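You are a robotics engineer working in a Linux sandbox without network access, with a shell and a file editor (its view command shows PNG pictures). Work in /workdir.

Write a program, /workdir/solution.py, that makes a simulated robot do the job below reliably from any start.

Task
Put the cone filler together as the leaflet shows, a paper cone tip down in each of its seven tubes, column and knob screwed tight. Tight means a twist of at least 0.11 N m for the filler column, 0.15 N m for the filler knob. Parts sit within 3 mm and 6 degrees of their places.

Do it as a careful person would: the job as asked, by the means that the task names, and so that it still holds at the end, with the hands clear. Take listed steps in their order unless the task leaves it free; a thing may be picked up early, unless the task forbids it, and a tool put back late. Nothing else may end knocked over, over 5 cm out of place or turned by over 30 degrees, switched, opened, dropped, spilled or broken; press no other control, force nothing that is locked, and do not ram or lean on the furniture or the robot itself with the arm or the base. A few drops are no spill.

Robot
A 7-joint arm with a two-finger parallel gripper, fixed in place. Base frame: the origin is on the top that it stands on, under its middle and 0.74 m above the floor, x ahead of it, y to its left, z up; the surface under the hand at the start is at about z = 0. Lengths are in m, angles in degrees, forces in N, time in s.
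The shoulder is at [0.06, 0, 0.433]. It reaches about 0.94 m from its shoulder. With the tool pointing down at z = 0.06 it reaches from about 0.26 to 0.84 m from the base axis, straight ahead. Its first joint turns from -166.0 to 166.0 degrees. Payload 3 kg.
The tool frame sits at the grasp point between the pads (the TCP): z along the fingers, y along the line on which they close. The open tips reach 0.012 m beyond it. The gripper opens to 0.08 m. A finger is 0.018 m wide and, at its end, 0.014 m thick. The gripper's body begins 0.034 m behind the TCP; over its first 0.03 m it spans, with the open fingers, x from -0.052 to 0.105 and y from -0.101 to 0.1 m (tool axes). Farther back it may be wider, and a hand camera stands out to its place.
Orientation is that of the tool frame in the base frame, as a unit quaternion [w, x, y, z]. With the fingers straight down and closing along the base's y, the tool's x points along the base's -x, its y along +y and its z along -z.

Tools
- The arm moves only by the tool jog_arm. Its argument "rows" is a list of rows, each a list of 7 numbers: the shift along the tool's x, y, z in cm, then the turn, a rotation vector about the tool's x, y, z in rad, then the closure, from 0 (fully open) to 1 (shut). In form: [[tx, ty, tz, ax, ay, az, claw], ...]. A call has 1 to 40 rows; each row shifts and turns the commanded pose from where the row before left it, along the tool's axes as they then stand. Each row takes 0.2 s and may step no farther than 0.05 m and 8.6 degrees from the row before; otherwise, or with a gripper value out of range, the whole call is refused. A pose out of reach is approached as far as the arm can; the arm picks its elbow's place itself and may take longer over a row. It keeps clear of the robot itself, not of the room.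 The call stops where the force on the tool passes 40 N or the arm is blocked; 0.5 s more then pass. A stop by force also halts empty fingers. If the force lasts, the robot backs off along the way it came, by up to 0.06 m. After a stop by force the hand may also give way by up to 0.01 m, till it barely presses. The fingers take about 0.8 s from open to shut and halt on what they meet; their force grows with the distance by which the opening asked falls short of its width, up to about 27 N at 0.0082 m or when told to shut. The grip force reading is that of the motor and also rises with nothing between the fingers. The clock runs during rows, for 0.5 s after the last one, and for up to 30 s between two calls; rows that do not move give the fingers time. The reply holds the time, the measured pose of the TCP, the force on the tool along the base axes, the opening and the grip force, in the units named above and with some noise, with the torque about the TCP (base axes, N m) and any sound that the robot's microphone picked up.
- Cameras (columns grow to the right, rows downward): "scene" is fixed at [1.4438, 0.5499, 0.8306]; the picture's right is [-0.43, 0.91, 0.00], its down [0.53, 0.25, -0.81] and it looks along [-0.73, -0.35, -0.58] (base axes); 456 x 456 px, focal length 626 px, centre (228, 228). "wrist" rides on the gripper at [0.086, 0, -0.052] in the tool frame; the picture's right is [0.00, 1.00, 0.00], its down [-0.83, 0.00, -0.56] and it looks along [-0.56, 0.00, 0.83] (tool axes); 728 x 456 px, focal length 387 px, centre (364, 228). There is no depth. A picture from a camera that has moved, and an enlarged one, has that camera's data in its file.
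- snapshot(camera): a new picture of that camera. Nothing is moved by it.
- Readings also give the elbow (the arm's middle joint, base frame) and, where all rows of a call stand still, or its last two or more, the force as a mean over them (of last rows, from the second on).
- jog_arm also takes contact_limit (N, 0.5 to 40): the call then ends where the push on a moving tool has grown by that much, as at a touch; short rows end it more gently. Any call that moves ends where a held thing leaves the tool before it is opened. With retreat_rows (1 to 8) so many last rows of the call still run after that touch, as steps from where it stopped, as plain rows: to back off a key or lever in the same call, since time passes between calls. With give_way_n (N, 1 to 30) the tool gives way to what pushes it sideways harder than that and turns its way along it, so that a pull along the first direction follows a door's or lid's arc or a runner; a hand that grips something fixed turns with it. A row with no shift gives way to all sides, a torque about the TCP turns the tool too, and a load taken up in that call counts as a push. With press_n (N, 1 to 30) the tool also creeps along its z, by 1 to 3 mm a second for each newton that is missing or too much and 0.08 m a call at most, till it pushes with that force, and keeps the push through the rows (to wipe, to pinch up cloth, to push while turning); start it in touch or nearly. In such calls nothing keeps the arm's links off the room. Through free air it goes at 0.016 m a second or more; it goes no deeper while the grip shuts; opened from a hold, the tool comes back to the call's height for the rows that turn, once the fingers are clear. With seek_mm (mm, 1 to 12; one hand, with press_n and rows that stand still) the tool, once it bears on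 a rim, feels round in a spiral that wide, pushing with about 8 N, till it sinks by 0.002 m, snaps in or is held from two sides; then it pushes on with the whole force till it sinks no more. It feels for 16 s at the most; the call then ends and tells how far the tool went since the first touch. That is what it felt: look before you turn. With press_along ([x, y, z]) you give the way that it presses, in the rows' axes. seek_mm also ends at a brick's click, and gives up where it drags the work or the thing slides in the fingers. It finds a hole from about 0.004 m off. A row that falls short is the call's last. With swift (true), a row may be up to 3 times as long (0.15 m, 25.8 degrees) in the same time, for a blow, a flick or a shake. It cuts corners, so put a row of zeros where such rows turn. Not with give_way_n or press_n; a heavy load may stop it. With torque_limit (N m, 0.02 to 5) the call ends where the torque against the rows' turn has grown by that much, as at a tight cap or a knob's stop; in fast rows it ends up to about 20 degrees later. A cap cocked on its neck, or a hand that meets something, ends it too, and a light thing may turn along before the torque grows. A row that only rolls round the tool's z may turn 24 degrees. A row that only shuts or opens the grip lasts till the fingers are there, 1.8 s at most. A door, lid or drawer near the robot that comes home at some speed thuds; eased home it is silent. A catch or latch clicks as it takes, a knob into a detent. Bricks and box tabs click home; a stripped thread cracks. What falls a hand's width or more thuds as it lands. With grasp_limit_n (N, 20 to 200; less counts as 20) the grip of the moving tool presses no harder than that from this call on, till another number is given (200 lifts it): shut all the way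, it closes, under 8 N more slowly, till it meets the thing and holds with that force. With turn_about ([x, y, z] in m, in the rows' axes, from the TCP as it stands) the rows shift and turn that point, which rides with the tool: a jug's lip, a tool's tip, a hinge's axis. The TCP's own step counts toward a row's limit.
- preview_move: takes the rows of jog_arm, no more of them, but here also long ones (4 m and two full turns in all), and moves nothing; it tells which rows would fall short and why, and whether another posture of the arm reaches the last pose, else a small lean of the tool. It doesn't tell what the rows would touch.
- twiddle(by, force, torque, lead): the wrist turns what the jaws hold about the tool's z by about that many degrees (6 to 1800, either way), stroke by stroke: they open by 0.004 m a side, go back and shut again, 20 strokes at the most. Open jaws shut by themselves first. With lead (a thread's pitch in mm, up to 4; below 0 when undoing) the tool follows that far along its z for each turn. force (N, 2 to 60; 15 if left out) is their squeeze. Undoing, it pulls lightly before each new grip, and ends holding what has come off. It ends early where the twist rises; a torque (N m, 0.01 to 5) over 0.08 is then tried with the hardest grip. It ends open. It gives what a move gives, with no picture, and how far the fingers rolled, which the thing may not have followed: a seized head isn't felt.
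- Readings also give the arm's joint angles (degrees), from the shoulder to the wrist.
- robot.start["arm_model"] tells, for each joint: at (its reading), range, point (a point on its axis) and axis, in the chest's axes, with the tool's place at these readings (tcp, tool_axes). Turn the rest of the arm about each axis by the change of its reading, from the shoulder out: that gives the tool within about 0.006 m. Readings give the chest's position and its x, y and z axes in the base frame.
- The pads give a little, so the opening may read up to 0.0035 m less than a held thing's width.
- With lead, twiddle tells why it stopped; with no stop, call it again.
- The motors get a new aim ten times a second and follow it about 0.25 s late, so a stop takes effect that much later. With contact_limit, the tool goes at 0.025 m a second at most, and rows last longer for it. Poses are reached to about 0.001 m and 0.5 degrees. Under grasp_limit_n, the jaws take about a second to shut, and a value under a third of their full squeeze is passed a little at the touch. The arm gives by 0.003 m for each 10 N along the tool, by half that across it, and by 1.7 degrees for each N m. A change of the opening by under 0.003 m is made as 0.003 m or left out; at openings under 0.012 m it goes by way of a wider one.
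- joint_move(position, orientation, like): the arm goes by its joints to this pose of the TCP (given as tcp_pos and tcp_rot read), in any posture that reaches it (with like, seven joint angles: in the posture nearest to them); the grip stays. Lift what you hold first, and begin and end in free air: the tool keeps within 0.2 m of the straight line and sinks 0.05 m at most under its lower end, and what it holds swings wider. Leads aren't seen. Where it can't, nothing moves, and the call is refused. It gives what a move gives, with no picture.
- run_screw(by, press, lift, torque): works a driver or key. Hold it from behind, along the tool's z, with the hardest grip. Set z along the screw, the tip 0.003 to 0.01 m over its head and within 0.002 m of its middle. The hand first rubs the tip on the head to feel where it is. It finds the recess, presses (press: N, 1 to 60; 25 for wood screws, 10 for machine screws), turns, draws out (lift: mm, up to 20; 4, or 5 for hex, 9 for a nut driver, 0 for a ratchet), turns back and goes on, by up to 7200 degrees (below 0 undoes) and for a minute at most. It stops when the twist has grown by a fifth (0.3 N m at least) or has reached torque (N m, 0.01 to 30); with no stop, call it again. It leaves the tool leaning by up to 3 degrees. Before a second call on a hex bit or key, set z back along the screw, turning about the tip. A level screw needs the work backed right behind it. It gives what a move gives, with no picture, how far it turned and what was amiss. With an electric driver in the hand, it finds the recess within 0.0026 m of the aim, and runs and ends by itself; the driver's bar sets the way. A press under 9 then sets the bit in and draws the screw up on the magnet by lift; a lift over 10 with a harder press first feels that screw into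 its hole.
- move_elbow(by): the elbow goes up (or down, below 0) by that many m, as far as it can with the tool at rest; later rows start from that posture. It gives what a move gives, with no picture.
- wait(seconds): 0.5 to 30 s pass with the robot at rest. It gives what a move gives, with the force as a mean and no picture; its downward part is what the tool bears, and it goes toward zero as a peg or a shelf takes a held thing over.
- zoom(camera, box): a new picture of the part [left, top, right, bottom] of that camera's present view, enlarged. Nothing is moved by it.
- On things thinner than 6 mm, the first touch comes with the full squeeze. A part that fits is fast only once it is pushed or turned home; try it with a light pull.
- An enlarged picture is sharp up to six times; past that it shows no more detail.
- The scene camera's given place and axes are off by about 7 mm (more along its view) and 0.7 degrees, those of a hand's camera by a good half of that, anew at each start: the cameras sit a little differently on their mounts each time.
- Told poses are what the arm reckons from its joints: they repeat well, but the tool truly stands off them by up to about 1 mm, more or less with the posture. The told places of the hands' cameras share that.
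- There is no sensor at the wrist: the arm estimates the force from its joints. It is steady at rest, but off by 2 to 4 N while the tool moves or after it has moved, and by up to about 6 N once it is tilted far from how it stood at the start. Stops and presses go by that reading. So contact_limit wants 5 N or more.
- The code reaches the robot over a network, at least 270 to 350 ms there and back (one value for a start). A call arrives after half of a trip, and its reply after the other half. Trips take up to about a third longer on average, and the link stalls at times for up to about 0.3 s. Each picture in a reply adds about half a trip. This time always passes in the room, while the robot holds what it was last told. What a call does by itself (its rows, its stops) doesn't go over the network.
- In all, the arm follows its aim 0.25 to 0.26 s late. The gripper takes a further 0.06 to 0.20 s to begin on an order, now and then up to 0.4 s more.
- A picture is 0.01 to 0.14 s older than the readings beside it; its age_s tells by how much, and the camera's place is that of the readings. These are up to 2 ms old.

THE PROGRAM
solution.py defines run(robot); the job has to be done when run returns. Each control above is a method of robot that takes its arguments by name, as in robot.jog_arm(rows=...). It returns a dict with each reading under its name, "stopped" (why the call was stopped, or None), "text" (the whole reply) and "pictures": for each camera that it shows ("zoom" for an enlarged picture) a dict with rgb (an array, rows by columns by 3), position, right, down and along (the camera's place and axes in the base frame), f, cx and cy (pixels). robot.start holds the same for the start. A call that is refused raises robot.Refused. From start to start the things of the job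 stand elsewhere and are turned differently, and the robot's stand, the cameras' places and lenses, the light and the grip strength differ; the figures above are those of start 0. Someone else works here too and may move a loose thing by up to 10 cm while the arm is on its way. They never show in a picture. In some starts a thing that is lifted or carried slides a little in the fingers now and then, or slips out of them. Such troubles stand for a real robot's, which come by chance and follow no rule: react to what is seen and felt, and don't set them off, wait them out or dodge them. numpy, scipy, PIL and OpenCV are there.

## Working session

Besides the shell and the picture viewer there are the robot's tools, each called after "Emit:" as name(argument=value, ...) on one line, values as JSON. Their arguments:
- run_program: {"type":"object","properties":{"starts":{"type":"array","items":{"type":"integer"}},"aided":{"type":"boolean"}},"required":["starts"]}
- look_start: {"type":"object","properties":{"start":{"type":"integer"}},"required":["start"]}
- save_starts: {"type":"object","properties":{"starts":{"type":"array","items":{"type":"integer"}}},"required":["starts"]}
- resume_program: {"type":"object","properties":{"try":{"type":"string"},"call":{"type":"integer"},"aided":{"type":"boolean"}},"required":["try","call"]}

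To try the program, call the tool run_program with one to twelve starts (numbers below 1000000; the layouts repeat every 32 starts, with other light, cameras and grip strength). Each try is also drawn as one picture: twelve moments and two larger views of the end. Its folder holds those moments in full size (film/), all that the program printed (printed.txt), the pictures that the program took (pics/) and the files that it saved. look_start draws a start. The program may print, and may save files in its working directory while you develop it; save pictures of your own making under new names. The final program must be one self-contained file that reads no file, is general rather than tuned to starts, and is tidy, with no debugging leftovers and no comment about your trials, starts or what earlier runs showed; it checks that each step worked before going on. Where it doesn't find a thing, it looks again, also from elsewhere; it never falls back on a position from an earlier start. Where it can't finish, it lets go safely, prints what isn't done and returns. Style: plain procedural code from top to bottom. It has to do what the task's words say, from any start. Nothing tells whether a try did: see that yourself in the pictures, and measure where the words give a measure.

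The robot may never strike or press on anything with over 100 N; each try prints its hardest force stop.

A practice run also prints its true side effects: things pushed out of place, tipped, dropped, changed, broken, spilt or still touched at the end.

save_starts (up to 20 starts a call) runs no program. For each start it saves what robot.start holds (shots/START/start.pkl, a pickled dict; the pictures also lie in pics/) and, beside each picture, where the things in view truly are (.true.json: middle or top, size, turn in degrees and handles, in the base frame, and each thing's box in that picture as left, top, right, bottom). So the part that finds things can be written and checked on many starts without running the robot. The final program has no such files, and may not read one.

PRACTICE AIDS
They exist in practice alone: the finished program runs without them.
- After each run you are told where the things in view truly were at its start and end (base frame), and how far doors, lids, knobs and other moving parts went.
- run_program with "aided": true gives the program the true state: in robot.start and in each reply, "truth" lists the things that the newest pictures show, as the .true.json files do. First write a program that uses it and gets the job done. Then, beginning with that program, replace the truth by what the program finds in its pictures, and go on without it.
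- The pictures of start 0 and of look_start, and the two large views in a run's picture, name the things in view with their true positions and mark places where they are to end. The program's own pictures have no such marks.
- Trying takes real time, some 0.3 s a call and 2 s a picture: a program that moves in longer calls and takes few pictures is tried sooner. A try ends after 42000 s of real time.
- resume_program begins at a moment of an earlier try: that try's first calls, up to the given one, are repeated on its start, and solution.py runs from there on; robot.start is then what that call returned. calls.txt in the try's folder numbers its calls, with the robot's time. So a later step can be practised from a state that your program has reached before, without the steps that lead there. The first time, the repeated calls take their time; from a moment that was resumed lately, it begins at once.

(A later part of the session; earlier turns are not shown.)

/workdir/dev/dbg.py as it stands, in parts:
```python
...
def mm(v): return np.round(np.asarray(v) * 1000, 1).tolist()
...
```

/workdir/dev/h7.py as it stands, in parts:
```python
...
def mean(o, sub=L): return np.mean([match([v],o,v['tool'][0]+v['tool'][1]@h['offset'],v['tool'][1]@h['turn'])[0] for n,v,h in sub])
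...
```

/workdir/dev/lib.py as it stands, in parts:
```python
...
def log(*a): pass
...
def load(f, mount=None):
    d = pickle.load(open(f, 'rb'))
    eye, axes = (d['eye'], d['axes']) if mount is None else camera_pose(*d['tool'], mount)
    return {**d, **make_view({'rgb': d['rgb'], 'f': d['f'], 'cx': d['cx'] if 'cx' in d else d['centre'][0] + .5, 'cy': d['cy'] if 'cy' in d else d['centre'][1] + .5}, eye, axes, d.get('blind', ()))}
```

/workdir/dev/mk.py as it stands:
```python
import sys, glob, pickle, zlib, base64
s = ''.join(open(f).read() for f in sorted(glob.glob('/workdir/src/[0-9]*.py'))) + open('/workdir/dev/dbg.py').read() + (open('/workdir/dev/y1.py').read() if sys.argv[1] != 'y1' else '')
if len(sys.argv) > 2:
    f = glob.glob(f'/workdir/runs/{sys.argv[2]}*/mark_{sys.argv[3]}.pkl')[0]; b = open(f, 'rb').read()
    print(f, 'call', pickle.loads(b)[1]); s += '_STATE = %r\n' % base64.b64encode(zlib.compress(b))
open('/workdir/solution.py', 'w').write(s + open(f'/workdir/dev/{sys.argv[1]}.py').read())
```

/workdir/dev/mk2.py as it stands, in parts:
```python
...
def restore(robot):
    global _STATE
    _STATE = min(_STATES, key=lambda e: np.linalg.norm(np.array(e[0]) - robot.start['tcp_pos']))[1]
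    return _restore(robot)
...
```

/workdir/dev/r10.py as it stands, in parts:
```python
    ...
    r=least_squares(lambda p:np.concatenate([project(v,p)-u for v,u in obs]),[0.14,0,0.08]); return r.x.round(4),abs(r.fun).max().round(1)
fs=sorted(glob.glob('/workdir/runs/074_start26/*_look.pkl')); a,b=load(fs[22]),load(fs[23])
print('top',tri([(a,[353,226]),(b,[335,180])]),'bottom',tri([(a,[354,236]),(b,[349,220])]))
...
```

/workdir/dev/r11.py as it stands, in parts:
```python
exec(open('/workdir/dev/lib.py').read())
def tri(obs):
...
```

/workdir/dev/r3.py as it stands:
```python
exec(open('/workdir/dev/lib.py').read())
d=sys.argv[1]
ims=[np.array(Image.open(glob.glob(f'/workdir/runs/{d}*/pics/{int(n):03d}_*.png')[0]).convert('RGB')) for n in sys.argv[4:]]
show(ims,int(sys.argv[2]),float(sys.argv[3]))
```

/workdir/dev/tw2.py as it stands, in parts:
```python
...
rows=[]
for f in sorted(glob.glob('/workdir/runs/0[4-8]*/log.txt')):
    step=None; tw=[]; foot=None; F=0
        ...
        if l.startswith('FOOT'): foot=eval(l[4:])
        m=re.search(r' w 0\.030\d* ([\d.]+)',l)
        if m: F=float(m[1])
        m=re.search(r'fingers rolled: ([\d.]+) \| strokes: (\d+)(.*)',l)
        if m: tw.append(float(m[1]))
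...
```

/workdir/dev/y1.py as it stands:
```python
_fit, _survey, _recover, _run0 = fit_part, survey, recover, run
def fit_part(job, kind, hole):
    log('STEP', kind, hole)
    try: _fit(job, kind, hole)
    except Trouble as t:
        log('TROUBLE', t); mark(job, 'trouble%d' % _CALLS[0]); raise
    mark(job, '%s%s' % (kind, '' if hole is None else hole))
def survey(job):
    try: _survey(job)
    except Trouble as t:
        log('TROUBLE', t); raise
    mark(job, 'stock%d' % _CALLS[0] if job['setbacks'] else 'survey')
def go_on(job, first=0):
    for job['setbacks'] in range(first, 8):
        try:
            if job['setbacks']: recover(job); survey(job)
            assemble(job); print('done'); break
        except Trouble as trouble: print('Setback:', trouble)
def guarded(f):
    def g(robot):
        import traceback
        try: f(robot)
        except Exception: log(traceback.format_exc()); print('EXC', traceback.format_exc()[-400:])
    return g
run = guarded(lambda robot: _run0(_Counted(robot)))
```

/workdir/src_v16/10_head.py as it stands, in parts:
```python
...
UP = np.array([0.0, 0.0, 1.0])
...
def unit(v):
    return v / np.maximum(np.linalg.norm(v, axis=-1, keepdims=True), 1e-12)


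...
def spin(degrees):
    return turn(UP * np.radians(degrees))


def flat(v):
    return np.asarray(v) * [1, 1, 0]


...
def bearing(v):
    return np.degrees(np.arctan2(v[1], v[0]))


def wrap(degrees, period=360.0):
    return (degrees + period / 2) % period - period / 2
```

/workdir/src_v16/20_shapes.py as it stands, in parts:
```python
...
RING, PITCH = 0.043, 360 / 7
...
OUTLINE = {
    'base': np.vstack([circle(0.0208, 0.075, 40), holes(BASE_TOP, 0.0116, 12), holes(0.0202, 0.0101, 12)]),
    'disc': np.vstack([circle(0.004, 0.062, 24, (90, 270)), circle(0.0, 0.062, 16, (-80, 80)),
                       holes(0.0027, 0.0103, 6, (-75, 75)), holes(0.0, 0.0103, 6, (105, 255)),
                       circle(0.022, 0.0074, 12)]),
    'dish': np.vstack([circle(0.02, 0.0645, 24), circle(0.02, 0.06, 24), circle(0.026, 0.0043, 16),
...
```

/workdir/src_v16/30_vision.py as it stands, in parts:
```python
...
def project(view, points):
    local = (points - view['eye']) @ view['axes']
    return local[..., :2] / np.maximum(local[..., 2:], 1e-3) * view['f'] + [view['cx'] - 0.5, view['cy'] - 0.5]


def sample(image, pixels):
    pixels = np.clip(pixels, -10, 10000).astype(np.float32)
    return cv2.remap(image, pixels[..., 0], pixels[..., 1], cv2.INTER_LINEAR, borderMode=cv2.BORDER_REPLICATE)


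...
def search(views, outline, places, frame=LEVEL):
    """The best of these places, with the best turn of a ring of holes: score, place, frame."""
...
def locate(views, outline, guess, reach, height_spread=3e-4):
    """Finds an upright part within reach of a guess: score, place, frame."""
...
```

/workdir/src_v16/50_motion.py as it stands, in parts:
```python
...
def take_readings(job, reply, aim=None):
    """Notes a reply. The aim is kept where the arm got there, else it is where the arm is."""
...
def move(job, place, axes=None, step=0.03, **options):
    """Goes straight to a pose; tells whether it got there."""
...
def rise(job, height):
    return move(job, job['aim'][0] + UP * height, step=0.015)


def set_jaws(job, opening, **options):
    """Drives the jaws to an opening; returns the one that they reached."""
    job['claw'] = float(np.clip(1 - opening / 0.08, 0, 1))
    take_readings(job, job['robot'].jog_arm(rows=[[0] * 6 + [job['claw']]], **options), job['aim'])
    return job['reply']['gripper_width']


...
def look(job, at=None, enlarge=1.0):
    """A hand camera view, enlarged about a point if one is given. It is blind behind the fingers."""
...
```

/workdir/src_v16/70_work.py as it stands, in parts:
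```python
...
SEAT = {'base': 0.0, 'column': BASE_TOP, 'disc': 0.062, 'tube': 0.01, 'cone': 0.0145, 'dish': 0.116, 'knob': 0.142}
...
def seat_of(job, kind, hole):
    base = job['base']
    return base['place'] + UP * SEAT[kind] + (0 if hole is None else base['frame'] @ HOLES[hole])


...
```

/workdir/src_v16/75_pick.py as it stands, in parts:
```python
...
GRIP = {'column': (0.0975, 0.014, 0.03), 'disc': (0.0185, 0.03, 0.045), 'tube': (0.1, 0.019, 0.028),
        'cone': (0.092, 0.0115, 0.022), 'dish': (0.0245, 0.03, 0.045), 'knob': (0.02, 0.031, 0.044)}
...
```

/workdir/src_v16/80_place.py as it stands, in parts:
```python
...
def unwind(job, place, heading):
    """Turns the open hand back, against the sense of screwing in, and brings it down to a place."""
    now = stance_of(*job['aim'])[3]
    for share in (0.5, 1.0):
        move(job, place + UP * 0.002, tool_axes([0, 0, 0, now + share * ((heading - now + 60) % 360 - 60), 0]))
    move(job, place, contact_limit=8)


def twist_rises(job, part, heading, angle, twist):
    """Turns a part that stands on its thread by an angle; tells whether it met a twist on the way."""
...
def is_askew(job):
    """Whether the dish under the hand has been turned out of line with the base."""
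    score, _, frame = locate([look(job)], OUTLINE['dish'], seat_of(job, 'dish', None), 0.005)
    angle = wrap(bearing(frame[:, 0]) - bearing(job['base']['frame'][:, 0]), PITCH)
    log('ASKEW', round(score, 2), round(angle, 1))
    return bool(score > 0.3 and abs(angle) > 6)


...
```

```bash
cd /workdir && cat > dev/x30.py <<'E'
def peek(job, top):
    move(job, top[0], top[1], step=0.02)
    is_askew(job)
    look(job, seat_of(job, 'knob', None) + UP * 0.02, 3.0)
@guarded
def run(robot):
    job = restore(robot)
    take_readings(job, job['robot'].wait(seconds=0.5))
    top = job['aim']; axis = flat(job['base']['place'])
    peek(job, top)
    set_jaws(job, 0.016)
    for angle in (6, 6, -6):
        rim = axis + top[1][:, 1] * 0.0622 + UP * 0.142
        move(job, rim + UP * 0.06); move(job, rim, step=0.01, contact_limit=8)
        set_jaws(job, 0.002)
        for k in range(1, 4):
            R = spin(angle * k / 3)
            move(job, axis + R @ (rim - axis), R @ top[1])
        set_jaws(job, 0.016)
        rise(job, 0.06)
        peek(job, top)
E
python3 dev/mk.py x30 090_start228 knob; tail -2 runs/090_start228/calls.txt
```

```text
/workdir/runs/090_start228/mark_knob.pkl call 612
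611 1437.7 s zoom
612 1438.2 s snapshot
```

Emit:
resume_program(try="090_start228", call=612)

```text
start 228: the program ran to its end; ended at 1495 s after 38 calls; force stops 0; side effects: none; picture: runs/092_start228/film.png
truly, at the start (base frame, m): filler base middle [0.275, 0.399, 0.017], turned 137.0 degrees; guide disc middle [0.487, 0.457, 0.011], turned 31.0 degrees; cone tube middle [0.434, 0.642, 0.059], turned -145.0 degrees; paper cone middle [0.089, 0.34, 0.061], turned -155.0 degrees; cone tube middle [0.4, 0.618, 0.059], turned -145.0 degrees; paper cone middle [0.051, 0.322, 0.061], turned -155.0 degrees; cone tube middle [0.365, 0.594, 0.059], turned -145.0 degrees; paper cone middle [0.013, 0.304, 0.061], turned -155.0 degrees; cone tube middle [0.331, 0.57, 0.059], turned -145.0 degrees; paper cone middle [-0.025, 0.286, 0.061], turned -155.0 degrees; cone tube middle [0.445, 0.589, 0.059], turned -145.0 degrees; paper cone middle [0.092, 0.286, 0.061], turned -155.0 degrees; cone tube middle [0.411, 0.565, 0.059], turned -145.0 degrees; paper cone middle [0.054, 0.268, 0.061], turned -155.0 degrees; cone tube middle [0.376, 0.541, 0.059], turned -145.0 degrees; paper cone middle [0.016, 0.25, 0.061], turned -155.0 degrees
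truly, at the end (base frame, m): filler base middle [0.275, 0.399, 0.017], turned 137.0 degrees; guide disc middle [0.275, 0.399, 0.073], turned 31.0 degrees; cone tube middle [0.311, 0.376, 0.063], turned 21.0 degrees; paper cone middle [0.316, 0.414, 0.069], turned -150.0 degrees; cone tube middle [0.28, 0.356, 0.063], turned 138.0 degrees; paper cone middle [0.289, 0.44, 0.069], turned -143.0 degrees; paper cone middle [0.251, 0.436, 0.069], turned -152.0 degrees; cone tube middle [0.29, 0.44, 0.063], turned -76.0 degrees; paper cone middle [0.233, 0.403, 0.069], turned -138.0 degrees; cone tube middle [0.245, 0.369, 0.063], turned 149.0 degrees; paper cone middle [0.246, 0.368, 0.069], turned 25.0 degrees; cone tube middle [0.252, 0.436, 0.063], turned 110.0 degrees; paper cone middle [0.281, 0.356, 0.069], turned 121.0 degrees; cone tube middle [0.316, 0.413, 0.063], turned -98.0 degrees; paper cone middle [0.313, 0.377, 0.069], turned 133.0 degrees; filling dish middle [0.275, 0.399, 0.129], turned -25.0 degrees
```

```bash
cd /workdir && cut -c1-170 runs/092_start228/log.txt | sed 's/ q \[[^]]*\]//' | head -48; ls runs/092_start228/pics | grep zoom.png | tail -5
```

```text
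  #613 wait t1440 [274.6, 399.8, 232.0, -202.3, -0.3] F [0.9, 0.3, -0.5] M [-0.17, 0.14, -0.16] w 0.0475 0.0 NOT 
  #614 jog_ t1441 [274.6, 399.8, 232.0, -202.3, -0.3] F [0.9, 0.1, -0.5] M [-0.16, 0.17, -0.16] w 0.0475 0.1  
  look 0
ASKEW 0.54 -6.4
  look 1
  #617 jog_ t1443 [274.6, 399.8, 232.0, -202.3, -0.3] F [0.9, 0.3, -0.5] M [-0.18, 0.19, -0.16] w 0.0165 0.1  
  #618 jog_ t1445 [251.9, 340.8, 202.1, -202.3, -0.3] F [0.7, -0.3, 1.2] M [-0.17, 0.15, 0.08] w 0.0165 0.1  
  #619 jog_ t1448 [251.9, 340.4, 142.3, -202.3, -0.3] F [1.8, 0.2, 0.1] M [-0.19, 0.21, 0.08] w 0.0165 0.1  
  #620 jog_ t1449 [252.9, 342.0, 143.2, -202.4, -0.2] F [2.9, 2.6, 0.1] M [-0.05, 0.21, -0.02] w 0.0043 3.9  
  #621 jog_ t1450 [254.4, 341.2, 143.2, -200.3, -0.2] F [0.2, 4.6, 2.1] M [-0.25, 0.15, 0.07] w 0.0045 3.4  
  #622 jog_ t1452 [256.5, 340.6, 143.3, -198.4, -0.0] F [-2.1, 4.2, 3.2] M [-0.19, -0.15, 0.07] w 0.0045 3.2  
  #623 jog_ t1452 [258.5, 339.7, 143.1, -196.1, -0.0] F [-0.6, 4.0, 3.8] M [-0.38, 0.21, -0.07] w 0.0045 4.0  
  #624 jog_ t1454 [258.6, 339.8, 143.1, -196.3, -0.0] F [0.4, 0.9, 1.1] M [-0.43, 0.18, -0.03] w 0.0165 0.1  
  #625 jog_ t1456 [257.6, 338.3, 202.9, -196.3, -0.0] F [1.1, -0.1, 0.8] M [-0.07, 0.28, 0.01] w 0.0165 0.0  
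  #626 jog_ t1457 [275.8, 399.4, 233.2, -202.1, 0.2] F [1.6, 0.1, 0.2] M [-0.27, 0.11, -0.15] w 0.0165 0.0  
  look 2
ASKEW 0.55 -1.0
  look 3
  #629 jog_ t1460 [251.8, 340.1, 202.4, -202.1, 0.2] F [0.3, 1.4, 2.5] M [-0.34, 0.14, 0.09] w 0.0165 0.0  
  #630 jog_ t1463 [252.4, 340.8, 142.4, -202.1, 0.2] F [0.2, 1.3, 0.3] M [-0.29, 0.12, 0.25] w 0.0165 0.0  
  #631 jog_ t1469 [252.8, 341.9, 142.9, -201.9, 0.1] F [0.8, 3.4, 0.8] M [-0.21, -0.02, 0.16] w 0.005 4.4  
  #632 jog_ t1470 [254.1, 341.5, 143.2, -200.1, 0.1] F [-3.2, 4.8, 1.9] M [-0.31, -0.1, 0.02] w 0.0045 3.0  
  #633 jog_ t1471 [256.9, 340.3, 143.1, -198.2, -0.1] F [-2.8, 5.3, 1.5] M [-0.24, -0.04, 0.05] w 0.0043 2.6  
  #634 jog_ t1472 [258.7, 339.6, 143.2, -196.3, -0.1] F [-1.3, 4.7, 3.1] M [-0.33, 0.09, -0.05] w 0.004 2.8  
  #635 jog_ t1474 [258.8, 339.7, 143.2, -196.4, -0.1] F [0.2, 0.3, 1.8] M [-0.35, 0.11, 0.0] w 0.016 0.0  
  #636 jog_ t1475 [258.6, 337.9, 203.0, -196.4, -0.0] F [0.7, 0.9, -1.4] M [-0.17, 0.12, -0.02] w 0.016 0.0  
  #637 jog_ t1477 [275.1, 398.8, 232.5, -201.9, 0.2] F [0.2, 0.6, -0.1] M [-0.17, -0.02, -0.11] w 0.016 0.1  
  look 4
ASKEW 0.55 0.9
  look 5
  #640 jog_ t1480 [252.6, 339.5, 202.4, -201.9, 0.1] F [0.2, 0.3, 0.9] M [-0.24, 0.21, 0.12] w 0.016 0.2  
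  #641 jog_ t1483 [252.5, 339.8, 142.7, -201.9, 0.1] F [2.0, -0.3, 1.6] M [-0.15, 0.27, 0.15] w 0.016 0.1  
  #642 jog_ t1485 [252.5, 341.8, 143.6, -201.3, -0.2] F [0.4, 4.0, 2.7] M [0.15, 0.22, 0.49] w 0.004 21.9  
  #643 jog_ t1486 [250.3, 342.9, 143.5, -203.4, 0.0] F [1.4, 4.3, 2.2] M [0.02, 0.18, 0.38] w 0.004 21.5  
  #644 jog_ t1487 [248.9, 343.4, 143.7, -205.1, -0.2] F [0.7, 5.3, 1.4] M [0.02, 0.03, 0.35] w 0.004 21.7  
  #645 jog_ t1488 [246.6, 344.6, 143.6, -207.5, -0.1] F [-0.8, 6.8, 1.1] M [-0.2, -0.05, 0.44] w 0.004 22.1  
  #646 jog_ t1490 [245.7, 345.0, 143.7, -206.8, 0.1] F [0.1, 1.7, 1.5] M [-0.28, 0.04, -0.03] w 0.0165 0.1 NOT 
  #647 jog_ t1492 [247.2, 343.1, 202.4, -208.4, -0.2] F [-0.4, 0.8, 0.0] M [-0.34, 0.08, -0.05] w 0.0165 0.1 NOT 
  #648 jog_ t1494 [274.4, 400.7, 232.1, -201.8, -0.1] F [0.9, 1.1, 0.5] M [-0.36, -0.01, -0.08] w 0.0165 0.1  
  look 6
ASKEW 0.55 -7.2
  look 7
668_zoom.png
680_zoom.png
691_zoom.png
702_zoom.png
```

```bash
cd /workdir && python3 dev/r3.py 092_start228 2 0.9 668 680 691 702
```

```text
(no output)
```

View /workdir/tmp/m.png

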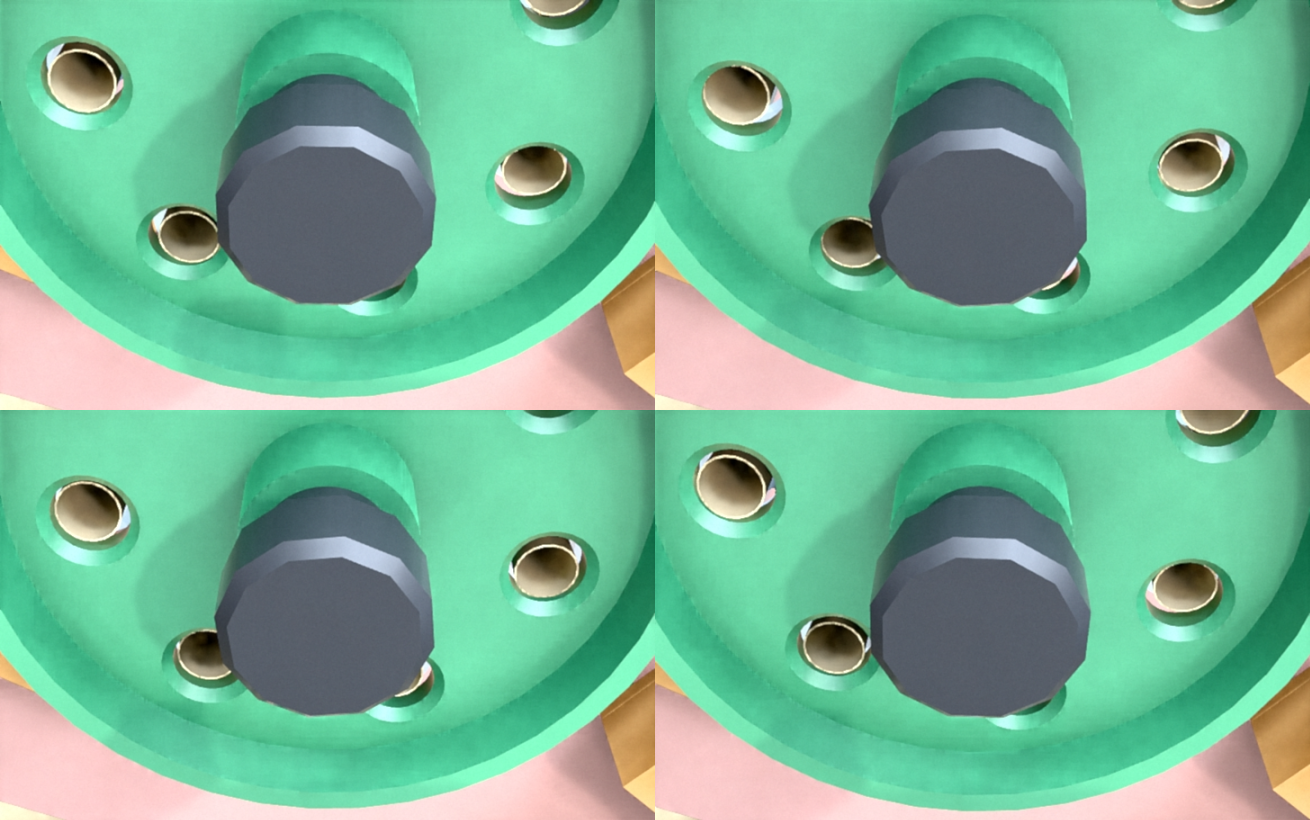

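```bash
cd /workdir && ls runs/086_start231 | grep -v "pkl" ; ls runs/086_start231/film | head -20; cat dev/ends.py; grep -h "SEATED" runs/081_start225/log.txt | tail -2; ls runs/081_start225/*.pkl | grep -v mark | tail -2
```

```text
calls.txt
film
film.png
log.txt
pics
printed.txt
solution.py
00_0s.png
01_18s.png
02_54s.png
03_100s.png
04_192s.png
05_289s.png
06_357s.png
07_443s.png
08_551s.png
09_756s.png
10_984s.png
11_1195s.png
import sys,glob
from PIL import Image, ImageDraw
ds=sorted(glob.glob(f'/workdir/runs/{sys.argv[1]}_*'))
W=Image.new('RGB',(4*400,((len(ds)+3)//4)*400))
for k,d in enumerate(ds):
    im=Image.open(sorted(glob.glob(d+'/film/*'))[-1]).convert('RGB') if len(sys.argv)<3 else Image.open(sorted(glob.glob(d+'/pics/*.png'))[-1]).convert('RGB')
    w,h=im.size; s=min(w,h); im=im.crop(((w-s)//2,0,(w+s)//2,s)).resize((400,400),Image.LANCZOS)
    ImageDraw.Draw(im).text((5,5),d.split('_')[-1],fill='white')
    W.paste(im,(k%4*400,k//4*400))
W.save('/workdir/tmp/ends%s.png'%('' if len(sys.argv)<3 else '2'))
SEATED dish 0.72 [0.6, 0.2, 0.3] 0.0
SEATED knob 0.8 [-0.2, 0.3, 1.4] 0.1
runs/081_start225/098_look.pkl
runs/081_start225/099_look.pkl
```

```bash
cd /workdir && cat > dev/u4.py <<'E'
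exec(open('/workdir/dev/lib.py').read())
import re, os
rows = []
for d in sorted(glob.glob('/workdir/runs/0[4-8]*')):
    if not os.path.exists(d + '/mark_knob.pkl') or not os.path.exists(d + '/mark_column.pkl') or int(d.split('/')[-1][:3]) > 81: continue
    job = pickle.load(open(d + '/mark_knob.pkl', 'rb'))[0]
    f = [f for f in sorted(glob.glob(d + '/*_look.pkl'))][-1]
    try: v = load(f)
    except Exception as e: continue
    score, _, frame = locate([v], OUTLINE['dish'], seat_of(job, 'dish', None), 0.004)
    ang = wrap(bearing(frame[:, 0]) - bearing(job['base']['frame'][:, 0]), PITCH)
    step = None; F = 0; col = []; pre = None
    for l in open(d + '/log.txt'):
        if l.startswith('STEP'): step = l.split()[1]
        m = re.search(r' w 0\.030\d* ([\d.]+)', l)
        if m and step == 'knob': F = float(m[1])
        m = re.search(r'fingers rolled: ([\d.]+) \| strokes: (\d+)(.*)', l)
        if m and step == 'column': col.append((int(float(m[1])), 'S' if 'stopped' in m[3] else ''))
        if l.startswith('SEATED dish'): pre = l.split()[-1]
    rows.append((int(F), round(float(ang), 1), round(float(score), 2), pre, sum(c[0] for c in col), ''.join(c[1] for c in col), d.split('/')[-1].replace('start', '')))
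for r in sorted(rows): print(*r, end='; ')
E
python3 dev/u4.py
```

```text
0 -1.2 0.45 -0.2 1370 S 057_34; 0 0.7 0.47 -0.1 1375 S 044_34; 19 -8.1 0.52 -0.2 1379  041_10; 20 -11.8 0.47 0.5 1486  077_222; 20 -8.8 0.51 -0.1 1487  042_36; 21 -7.2 0.49 0.2 1580  081_228; 22 -8.7 0.47 -0.2 1403 S 056_174; 22 -7.3 0.49 0.3 1403 S 044_41; 22 -7.1 0.49 -0.0 1403 S 057_41; 22 -5.8 0.53 2.3 1587  081_252; 23 -8.8 0.48 -0.1 1380 S 071_81; 23 -5.9 0.52 -0.0 1349 S 077_214; 23 -5.3 0.47 -0.3 1349 S 062_17; 23 -4.8 0.49 0.2 1371 S 077_221; 24 -5.9 0.49 -0.0 1390 S 042_14; 24 -4.9 0.55 0.0 1370 S 061_108; 25 -6.3 0.45 -0.2 1349 S 081_226; 25 -3.5 0.45 0.1 1360 S 077_216; 27 -4.9 0.51 0.1 1393 S 041_38; 27 -2.0 0.49 0.4 1374 S 041_34; 27 -1.6 0.56 -0.1 1374 S 062_16; 28 -20.8 0.59 -0.1 1350  062_18; 28 -10.4 0.59 -0.3 1367 S 042_12; 28 -3.7 0.5 -0.1 1375 S 056_129; 28 0.1 0.55 -0.0 1349 S 056_110; 28 0.4 0.48 -0.3 1349 S 042_13; 29 -4.6 0.57 0.1 1349 S 081_251; 29 -3.1 0.55 0.3 1362 S 077_213; 29 0.1 0.49 0.0 1351 SS 072_129; 29 0.9 0.48 0.2 1367 SS 072_130; 29 21.1 0.52 -0.2 1370  081_231; 30 -6.4 0.55 0.1 1395 S 077_218; 30 -4.4 0.55 -0.3 1378 S 072_133; 30 1.5 0.59 0.0 1349 S 057_37; 31 -13.3 0.51 0.0 1373 S 081_224; 31 -1.3 0.55 -0.1 1349 S 043_44; 31 0.4 0.6 0.0 1324 S 043_37; 31 0.7 0.58 0.2 1349 S 057_99; 32 -6.4 0.56 -0.1 1377  057_70; 32 -3.5 0.56 0.1 1369 S 061_102; 32 -1.1 0.48 0.1 1322 S 057_47; 32 0.3 0.54 0.3 1349 S 072_132; 32 17.4 0.53 0.3 1350  043_47; 33 -13.3 0.55 0.3 1369  056_70; 33 -8.7 0.57 0.2 1371 S 071_83; 33 -4.7 0.5 -0.1 1348 S 057_168; 33 -3.4 0.52 -0.2 1374 S 056_164; 33 -3.1 0.5 -0.1 1349 S 057_164; 33 -2.0 0.48 0.0 1349 S 056_139; 33 -1.1 0.56 -0.0 1348 S 056_46; 34 -8.8 0.53 0.1 1363 S 075_49; 34 -2.7 0.48 -0.1 1322 S 057_139; 34 -2.0 0.48 0.0 1349 S 061_107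; 34 -1.6 0.52 0.1 1375 S 056_168; 34 -1.4 0.48 0.1 1346 S 041_9; 34 16.9 0.49 0.1 1350  077_217; 35 -14.2 0.48 0.3 1406  041_1; 35 -7.4 0.49 -0.0 1379 S 043_39; 35 -3.6 0.55 -0.1 1374 S 072_128; 35 -1.9 0.59 -0.0 1359 S 075_26; 35 -1.5 0.59 -0.1 1370 S 072_134; 35 1.0 0.56 -0.1 1356 S 043_35; 37 -16.4 0.51 0.0 1382  081_225; 37 -2.7 0.55 -0.1 1369 S 062_20; 37 -2.1 0.59 0.1 1349 S 072_131; 38 -2.5 0.6 0.2 1350 S 081_227; 38 -2.2 0.5 0.2 1345 S 056_143; 38 -2.2 0.53 0.0 1375 S 081_230; 38 0.1 0.54 0.3 1392 S 071_104; 39 -4.0 0.55 0.0 1348 S 062_21; 39 -2.2 0.53 0.3 1322 S 081_229; 39 -1.0 0.51 0.1 1349 S 057_143; 39 0.7 0.61 0.0 1374 S 056_141; 40 -13.6 0.5 0.2 1353 S 075_40; 40 -7.1 0.56 -0.1 1356 S 081_241; 40 -3.5 0.51 -0.1 1368 S 057_106; 41 -4.2 0.54 -0.1 1347 S 077_212; 41 -3.6 0.49 -0.1 1347 S 056_106; 41 -3.4 0.54 -0.1 1367 S 071_113; 41 -1.5 0.55 -0.3 1355 S 075_31; 42 -16.8 0.46 0.3 1358  044_33; 42 -5.8 0.52 -0.0 1400 S 072_135; 42 -5.6 0.45 0.0 1367 S 077_223; 43 -13.4 0.48 0.0 1350  041_11; 44 -0.4 0.52 -0.2 1374 S 061_98; 45 -0.9 0.51 0.2 1372 S 081_245; 
```

```bash
cd /workdir && cat > dev/x31.py <<'E'
def knob_angle(job):
    at = seat_of(job, 'knob', None)
    view = look(job, at + UP * 0.02, 3.0)
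    _, place, _ = locate([view], OUTLINE['knob'], at + UP * job['_h'], 0.003, 0.003)
    best = (-9, 0)
    for r in (0.0128, 0.0131, 0.0134, 0.0137):
        for a in np.arange(0, 30, 0.5):
            rows = []
            for k in range(12):
                n = spin(a + 30 * k) @ [1, 0, 0]; t = np.cross(UP, n)
                for s in (-0.0028, -0.0018, 0.0018, 0.0028):
                    rows.append([*(place + UP * 0.025 + n * r + t * s), *t])
            rows = np.array(rows)
            p = project(view, rows[:, :3]); tg = unit(project(view, rows[:, :3] + rows[:, 3:] * 1e-4) - p); n = tg[:, ::-1] * [1, -1]
            f = sample(view['field'], p[None])[0]
            best = max(best, (float((f[:, 0] * (n[:, 0] ** 2 - n[:, 1] ** 2) + f[:, 1] * 2 * n[:, 0] * n[:, 1]).mean()), float(a)))
    log('KNOB', round(best[0], 2), best[1], mm(place - at))
def peek(job, part, heading):
    job['_h'] = part['place'][2] - SEAT['knob']
    unwind(job, part['place'] + UP * GRIP['knob'][0], heading)
    rise(job, 0.07); is_askew(job); knob_angle(job); rise(job, -0.06)
def screw_down(job, part, heading):
    peek(job, part, heading)
    for by in (900, 900, 240): twist_rises(job, part, heading, by, 0.172)
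    peek(job, part, heading)
    for _ in range(20):
        s = twist_rises(job, part, heading, 8, 0.172); peek(job, part, heading)
        if s: break
    for by, torque in ((10, 0.172), (30, 0.172), (30, 0.2), (30, 0.24), (30, 0.28)):
        twist_rises(job, part, heading, by, torque); peek(job, part, heading)
    job['tight']['knob'] = 0.17
    unwind(job, part['place'] + UP * GRIP['knob'][0], heading)
@guarded
def run(robot):
    job = restore(robot)
    take_readings(job, job['robot'].wait(seconds=0.5))
    go_on(job)
E
python3 dev/mk.py x31 086_start228 dish
cat > dev/u5.sh <<'E'
grep -h "^TW\|^ASKEW\|^SEATED\|^KNOB\|^EXC\|Error" runs/$1/log.txt | tr '\n' ';' | sed 's/;TW/\nTW/g' | cut -c1-170
E
```

```text
/workdir/runs/086_start228/mark_dish.pkl call 499
```

Emit:
resume_program(try="086_start228", call=499)

```text
start 228: the program ran to its end; ended at 1485 s after 168 calls; force stops 0; side effects: none; picture: runs/093_start228/film.png
truly, at the start (base frame, m): filler base middle [0.275, 0.399, 0.017], turned 137.0 degrees; guide disc middle [0.487, 0.457, 0.011], turned 31.0 degrees; cone tube middle [0.434, 0.642, 0.059], turned -145.0 degrees; paper cone middle [0.089, 0.34, 0.061], turned -155.0 degrees; cone tube middle [0.4, 0.618, 0.059], turned -145.0 degrees; paper cone middle [0.051, 0.322, 0.061], turned -155.0 degrees; cone tube middle [0.365, 0.594, 0.059], turned -145.0 degrees; paper cone middle [0.013, 0.304, 0.061], turned -155.0 degrees; cone tube middle [0.331, 0.57, 0.059], turned -145.0 degrees; paper cone middle [-0.025, 0.286, 0.061], turned -155.0 degrees; cone tube middle [0.445, 0.589, 0.059], turned -145.0 degrees; paper cone middle [0.092, 0.286, 0.061], turned -155.0 degrees; cone tube middle [0.411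, 0.565, 0.059], turned -145.0 degrees; paper cone middle [0.054, 0.268, 0.061], turned -155.0 degrees; cone tube middle [0.376, 0.541, 0.059], turned -145.0 degrees; paper cone middle [0.016, 0.25, 0.061], turned -155.0 degrees
truly, at the end (base frame, m): filler base middle [0.275, 0.399, 0.017], turned 137.0 degrees; guide disc middle [0.275, 0.399, 0.073], turned 32.0 degrees; cone tube middle [0.312, 0.377, 0.063], turned 21.0 degrees; paper cone middle [0.315, 0.415, 0.069], turned -150.0 degrees; cone tube middle [0.281, 0.356, 0.063], turned 138.0 degrees; paper cone middle [0.29, 0.439, 0.069], turned -137.0 degrees; paper cone middle [0.252, 0.436, 0.069], turned -155.0 degrees; cone tube middle [0.289, 0.44, 0.063], turned -76.0 degrees; paper cone middle [0.233, 0.403, 0.069], turned -138.0 degrees; cone tube middle [0.245, 0.369, 0.063], turned 149.0 degrees; paper cone middle [0.246, 0.369, 0.069], turned 22.0 degrees; cone tube middle [0.252, 0.436, 0.063], turned 111.0 degrees; paper cone middle [0.281, 0.357, 0.069], turned 131.0 degrees; cone tube middle [0.316, 0.414, 0.063], turned -98.0 degrees; paper cone middle [0.312, 0.377, 0.069], turned 132.0 degrees; filling dish middle [0.275, 0.399, 0.129], turned -23.0 degrees
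done
```

```bash
cd /workdir && sh dev/u5.sh 093_start228; grep " twid " runs/093_start228/log.txt | sed 's/ q \[.*//' | tail -14 | tr '\n' ' '
```

```text
ASKEW 0.53 3.2;KNOB 0.5 5.5 [0.9, -0.0, 8.7]
TW knob 900 0.172 900.0 900.0 False
TW knob 900 0.172 900.0 1800.0 False
TW knob 240 0.172 240.0 2040.0 False;ASKEW 0.54 2.8;KNOB 0.43 6.5 [0.5, 0.0, 1.3]
TW knob 8 0.172 8.0 2048.0 False;ASKEW 0.54 2.8;KNOB 0.63 28.0 [0.0, 0.1, 0.5]
TW knob 8 0.172 8.0 2056.0 False;ASKEW 0.55 2.7;KNOB 0.51 21.0 [0.9, 0.1, 1.6]
TW knob 8 0.172 8.0 2064.0 False;ASKEW 0.54 2.7;KNOB 0.47 10.5 [0.6, 0.0, 1.1]
TW knob 8 0.172 8.0 2072.0 False;ASKEW 0.55 -0.2;KNOB 0.46 7.0 [0.7, -0.0, 1.4]
TW knob 8 0.172 0.0 2072.0 True;ASKEW 0.57 -2.4;KNOB 0.45 28.5 [0.7, 0.1, 1.4]
TW knob 10 0.172 0.0 2072.0 True;ASKEW 0.54 -3.3;KNOB 0.43 24.0 [0.7, 0.0, 1.4]
TW knob 30 0.172 1.0 2073.0 True;ASKEW 0.55 -2.4;KNOB 0.49 21.5 [0.9, 0.0, 1.5]
TW knob 30 0.2 2.0 2075.0 True;ASKEW 0.55 -4.7;KNOB 0.78 16.0 [-0.3, 0.7, 0.0]
TW knob 30 0.24 2.0 2077.0 True;ASKEW 0.55 -5.6;KNOB 0.75 13.0 [-0.7, 0.6, 0.0]
TW knob 30 0.28 1.0 2078.0 True;ASKEW 0.54 -5.7;KNOB 0.55 7.0 [0.8, 0.2, 1.8];SEATED knob 0.76 [0.7, -0.1, 0.6] -21.0;ASKEW 0.55 -5.7;
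  #536 twid t1169 [275.1, 398.8, 165.6, -22.3, 0.5]   #540 twid t1235 [274.0, 398.9, 163.1, -22.7, 0.4]   #544 twid t1252 [275.3, 398.9, 162.6, -82.3, 0.1]   #555 twid t1276 [275.1, 399.2, 162.9, -210.3, -0.1]   #566 twid t1292 [274.9, 399.2, 161.7, -210.5, 0.1]   #577 twid t1308 [274.9, 399.2, 163.0, -210.4, 0.1]   #588 twid t1324 [274.7, 399.1, 161.9, -210.2, -0.1]   #599 twid t1349 [274.9, 399.0, 162.6, -210.9, -0.1]   #610 twid t1373 [275.2, 398.9, 161.8, -206.0, -0.1]   #621 twid t1397 [274.6, 399.0, 162.9, -206.2, -0.2]   #632 twid t1422 [275.0, 398.9, 161.7, -209.5, -0.1]   #643 twid t1447 [274.7, 399.2, 162.1, -210.5, 0.0]   #654 twid t1471 [275.7, 398.9, 162.0, -204.1, 0.0] 
```

```bash
cd /workdir && cat src/45_room.py | sed -n 1,140p; sed -n 28,44p src/75_pick.py
```

```text
# ---------------------------------------------------------------- room for the hand

# Radius and height of the cylinders that make up each part, and of the holder round a slim one.
BULK = {'base': [(0.075, BASE_TOP), (0.004, 0.034)], 'disc': [(0.062, 0.004), (0.015, 0.022)],
        'dish': [(0.0645, 0.02), (0.015, 0.026)], 'knob': [(0.016, 0.025)],
        'column': [(0.012, 0.04), (0.007, 0.093), (0.004, 0.13)], 'tube': [(0.0095, 0.105)], 'cone': [(0.006, 0.109)]}
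HOLDER = (0.04, 0.028)
# Opposite corners of the plate that the robot stands on, with the gap under it.
STAND = np.array([[-0.2, -0.133, -0.02], [0.149, 0.218, 0.102]])
SLIM, WIDE, SCREWED = ('column', 'tube', 'cone'), ('disc', 'dish'), ('column', 'knob')
# Boxes in the tool's frame, as least and most x, y (mirrored) and z.
HAND_BOXES = np.array([[[-0.024, 0, -0.05], [0.024, 0.102, -0.034]], [[-0.033, 0, -0.11], [0.033, 0.102, -0.045]],
                       [[-0.053, 0, -0.11], [0, 0.024, -0.034]], [[0, 0, -0.11], [0.11, 0.065, -0.036]],
                       [[-0.06, 0, -0.26], [0.06, 0.06, -0.1]]])
FINGER_BOXES = np.array([[[-0.009, 0, -0.004], [0.009, 0.015, 0.012]], [[-0.0105, 0, -0.034], [0.0105, 0.026, -0.004]]])


def pillar(place, radius, top):
    """Points on an upright cylinder that reaches from the table to a height."""
    rings = [(z, radius) for z in np.arange(top, 0, -0.012)] + [(top, r) for r in np.arange(radius - 0.012, 0, -0.012)]
    return np.vstack([circle(z, r, max(8, int(r * 700)))[:, :3] for z, r in rings]) + flat(place)


def plate_points(lowest):
    ticks = (np.linspace(low, high, count) for low, high, count in zip([*STAND[0, :2], lowest], STAND[1], (26, 26, 4)))
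    return np.stack(np.meshgrid(*ticks), -1).reshape(-1, 3)


def robot_stand():
    return np.vstack([plate_points(STAND[0, 2]), pillar(SHOULDER, 0.075, 0.5)])


def slope_of(part):
    return np.degrees(np.arctan2(part['frame'][2, 2], gap(part['frame'][:, 2], 0)))


def is_lying(part):
    return slope_of(part) < 30


def footprint(part):
    """The upright cylinders that take in a part: middle, radius and top of each."""
    bulk = BULK[part['kind']]
    if is_lying(part):
        spine = part['place'] + np.outer(np.arange(0.005, bulk[-1][1], 0.01), part['frame'][:, 2])
        return [(point, bulk[0][0], point[2] + bulk[0][0]) for point in spine]
    return [(part['place'], radius, part['place'][2] + height) for radius, height in bulk]


def holder(part):
    """The cylinder that takes in the rack round a part, if it stands in one."""
    return [(part['place'], *HOLDER)] if part['kind'] in SLIM and part['state'] == 'loose' else []


def obstacles(job, but=()):
    """Points on all that stands about, but for some parts."""
    cylinders = [cylinder for part in job['parts'] for cylinder in holder(part)]
    for part in job['parts']:
        if part['state'] != 'held' and not any(part is other for other in but):
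            cylinders += footprint(part)
    return np.vstack([job['fixed'], *(pillar(*cylinder) for cylinder in cylinders)])


def around(points, place):
    return points[gap(points, place) < 0.3]


def box_gap(points, boxes):
    beyond = np.maximum(boxes[:, None, 0] - points, points - boxes[:, None, 1])
    return (np.linalg.norm(np.maximum(beyond, 0), axis=2) + np.minimum(beyond.max(2), 0)).min(initial=1.0)


def hand_room(place, axes, opening, points):
    """How far the hand's body, and how far the fingers, are from the points and the table."""
    local = (points - place) @ axes
    local[:, 1] = abs(local[:, 1])
    lowest = place[2] + (HAND_BOXES * axes[2]).min(1).sum(1).min()
    return min(box_gap(local, HAND_BOXES), lowest), box_gap(local, FINGER_BOXES + [0, opening / 2, 0])


def crowding(stance, opening, points):
    """A cost that soars as the hand, the fingers or the wrist come near the points or the table."""
    q, strain = postures(stance)
    if not len(q):
        return np.inf
    axes, roll = tool_axes(stance), np.radians(q[strain.argmin(), 6])
    wrist = stance[:3] + axes @ [WRIST * np.cos(roll), -WRIST * np.sin(roll), -HAND]
    hand, fingers = hand_room(stance[:3], axes, opening, points)
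    hand = min(hand, wrist[2] - 0.075, np.linalg.norm(points - wrist, axis=1).min(initial=1.0) - 0.075)
    return strain.min() + sum(3 * np.exp(-room / 0.012) + 30 * np.exp(-room / 0.002) for room in (hand, fingers))


def leeway(job, place, axes, points):
    """How far the hand at a pose, with what it holds, is from the points."""
    points = points[np.linalg.norm(points - place, axis=1) < 0.25]
    room = min(hand_room(place, axes, job['reply']['gripper_width'], points))
    if job['held']:
        foot, frame = held_pose(job, (place, axes))
        local, bulk = (points - foot) @ frame, BULK[job['held']['kind']]
        beyond = np.maximum([gap(local, 0) - bulk[0][0], np.maximum(-local[:, 2], local[:, 2] - bulk[-1][1])], 0)
        room = min(room, np.hypot(*beyond).min(initial=1.0))
    return room


def held_pose(job, tool=None):
    """Place and frame of the part in the hand."""
    place, axes = tool or (job['place'], job['axes'])
    return place + axes @ job['held']['offset'], axes @ job['held']['turn']
def cheapest(options, limit=200):
    """The stances of a list of costs and stances, the best first, without those that would hit something."""
    log('cheapest', [(round(float(c), 1), s.round(2).tolist()) for c, s in sorted(options, key=lambda option: option[0])[:2]])
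    return [stance for cost, stance in sorted(options, key=lambda option: option[0]) if cost < limit]


def seat_stances(job, part, place, lean, headings=None):
    """Stances in which to let a part go at its seat. The column is in the way of those beside it only."""
    kind = part['kind']
    points = obstacles(job, [part] + ([] if kind in ('tube', 'cone') else parts_of(job, 'column', 'set')))
    height, opening = RELEASE[kind]
    return ranked_stances(points, place, opening, lean, OVER_FILLER - height, headings, 100 if kind in SCREWED else 0)


def grip_stances(job, part, seat):
    """Costs and stances that take a part, with a lean that also suits its seat on the filler."""
    kind, options = part['kind'], []
```

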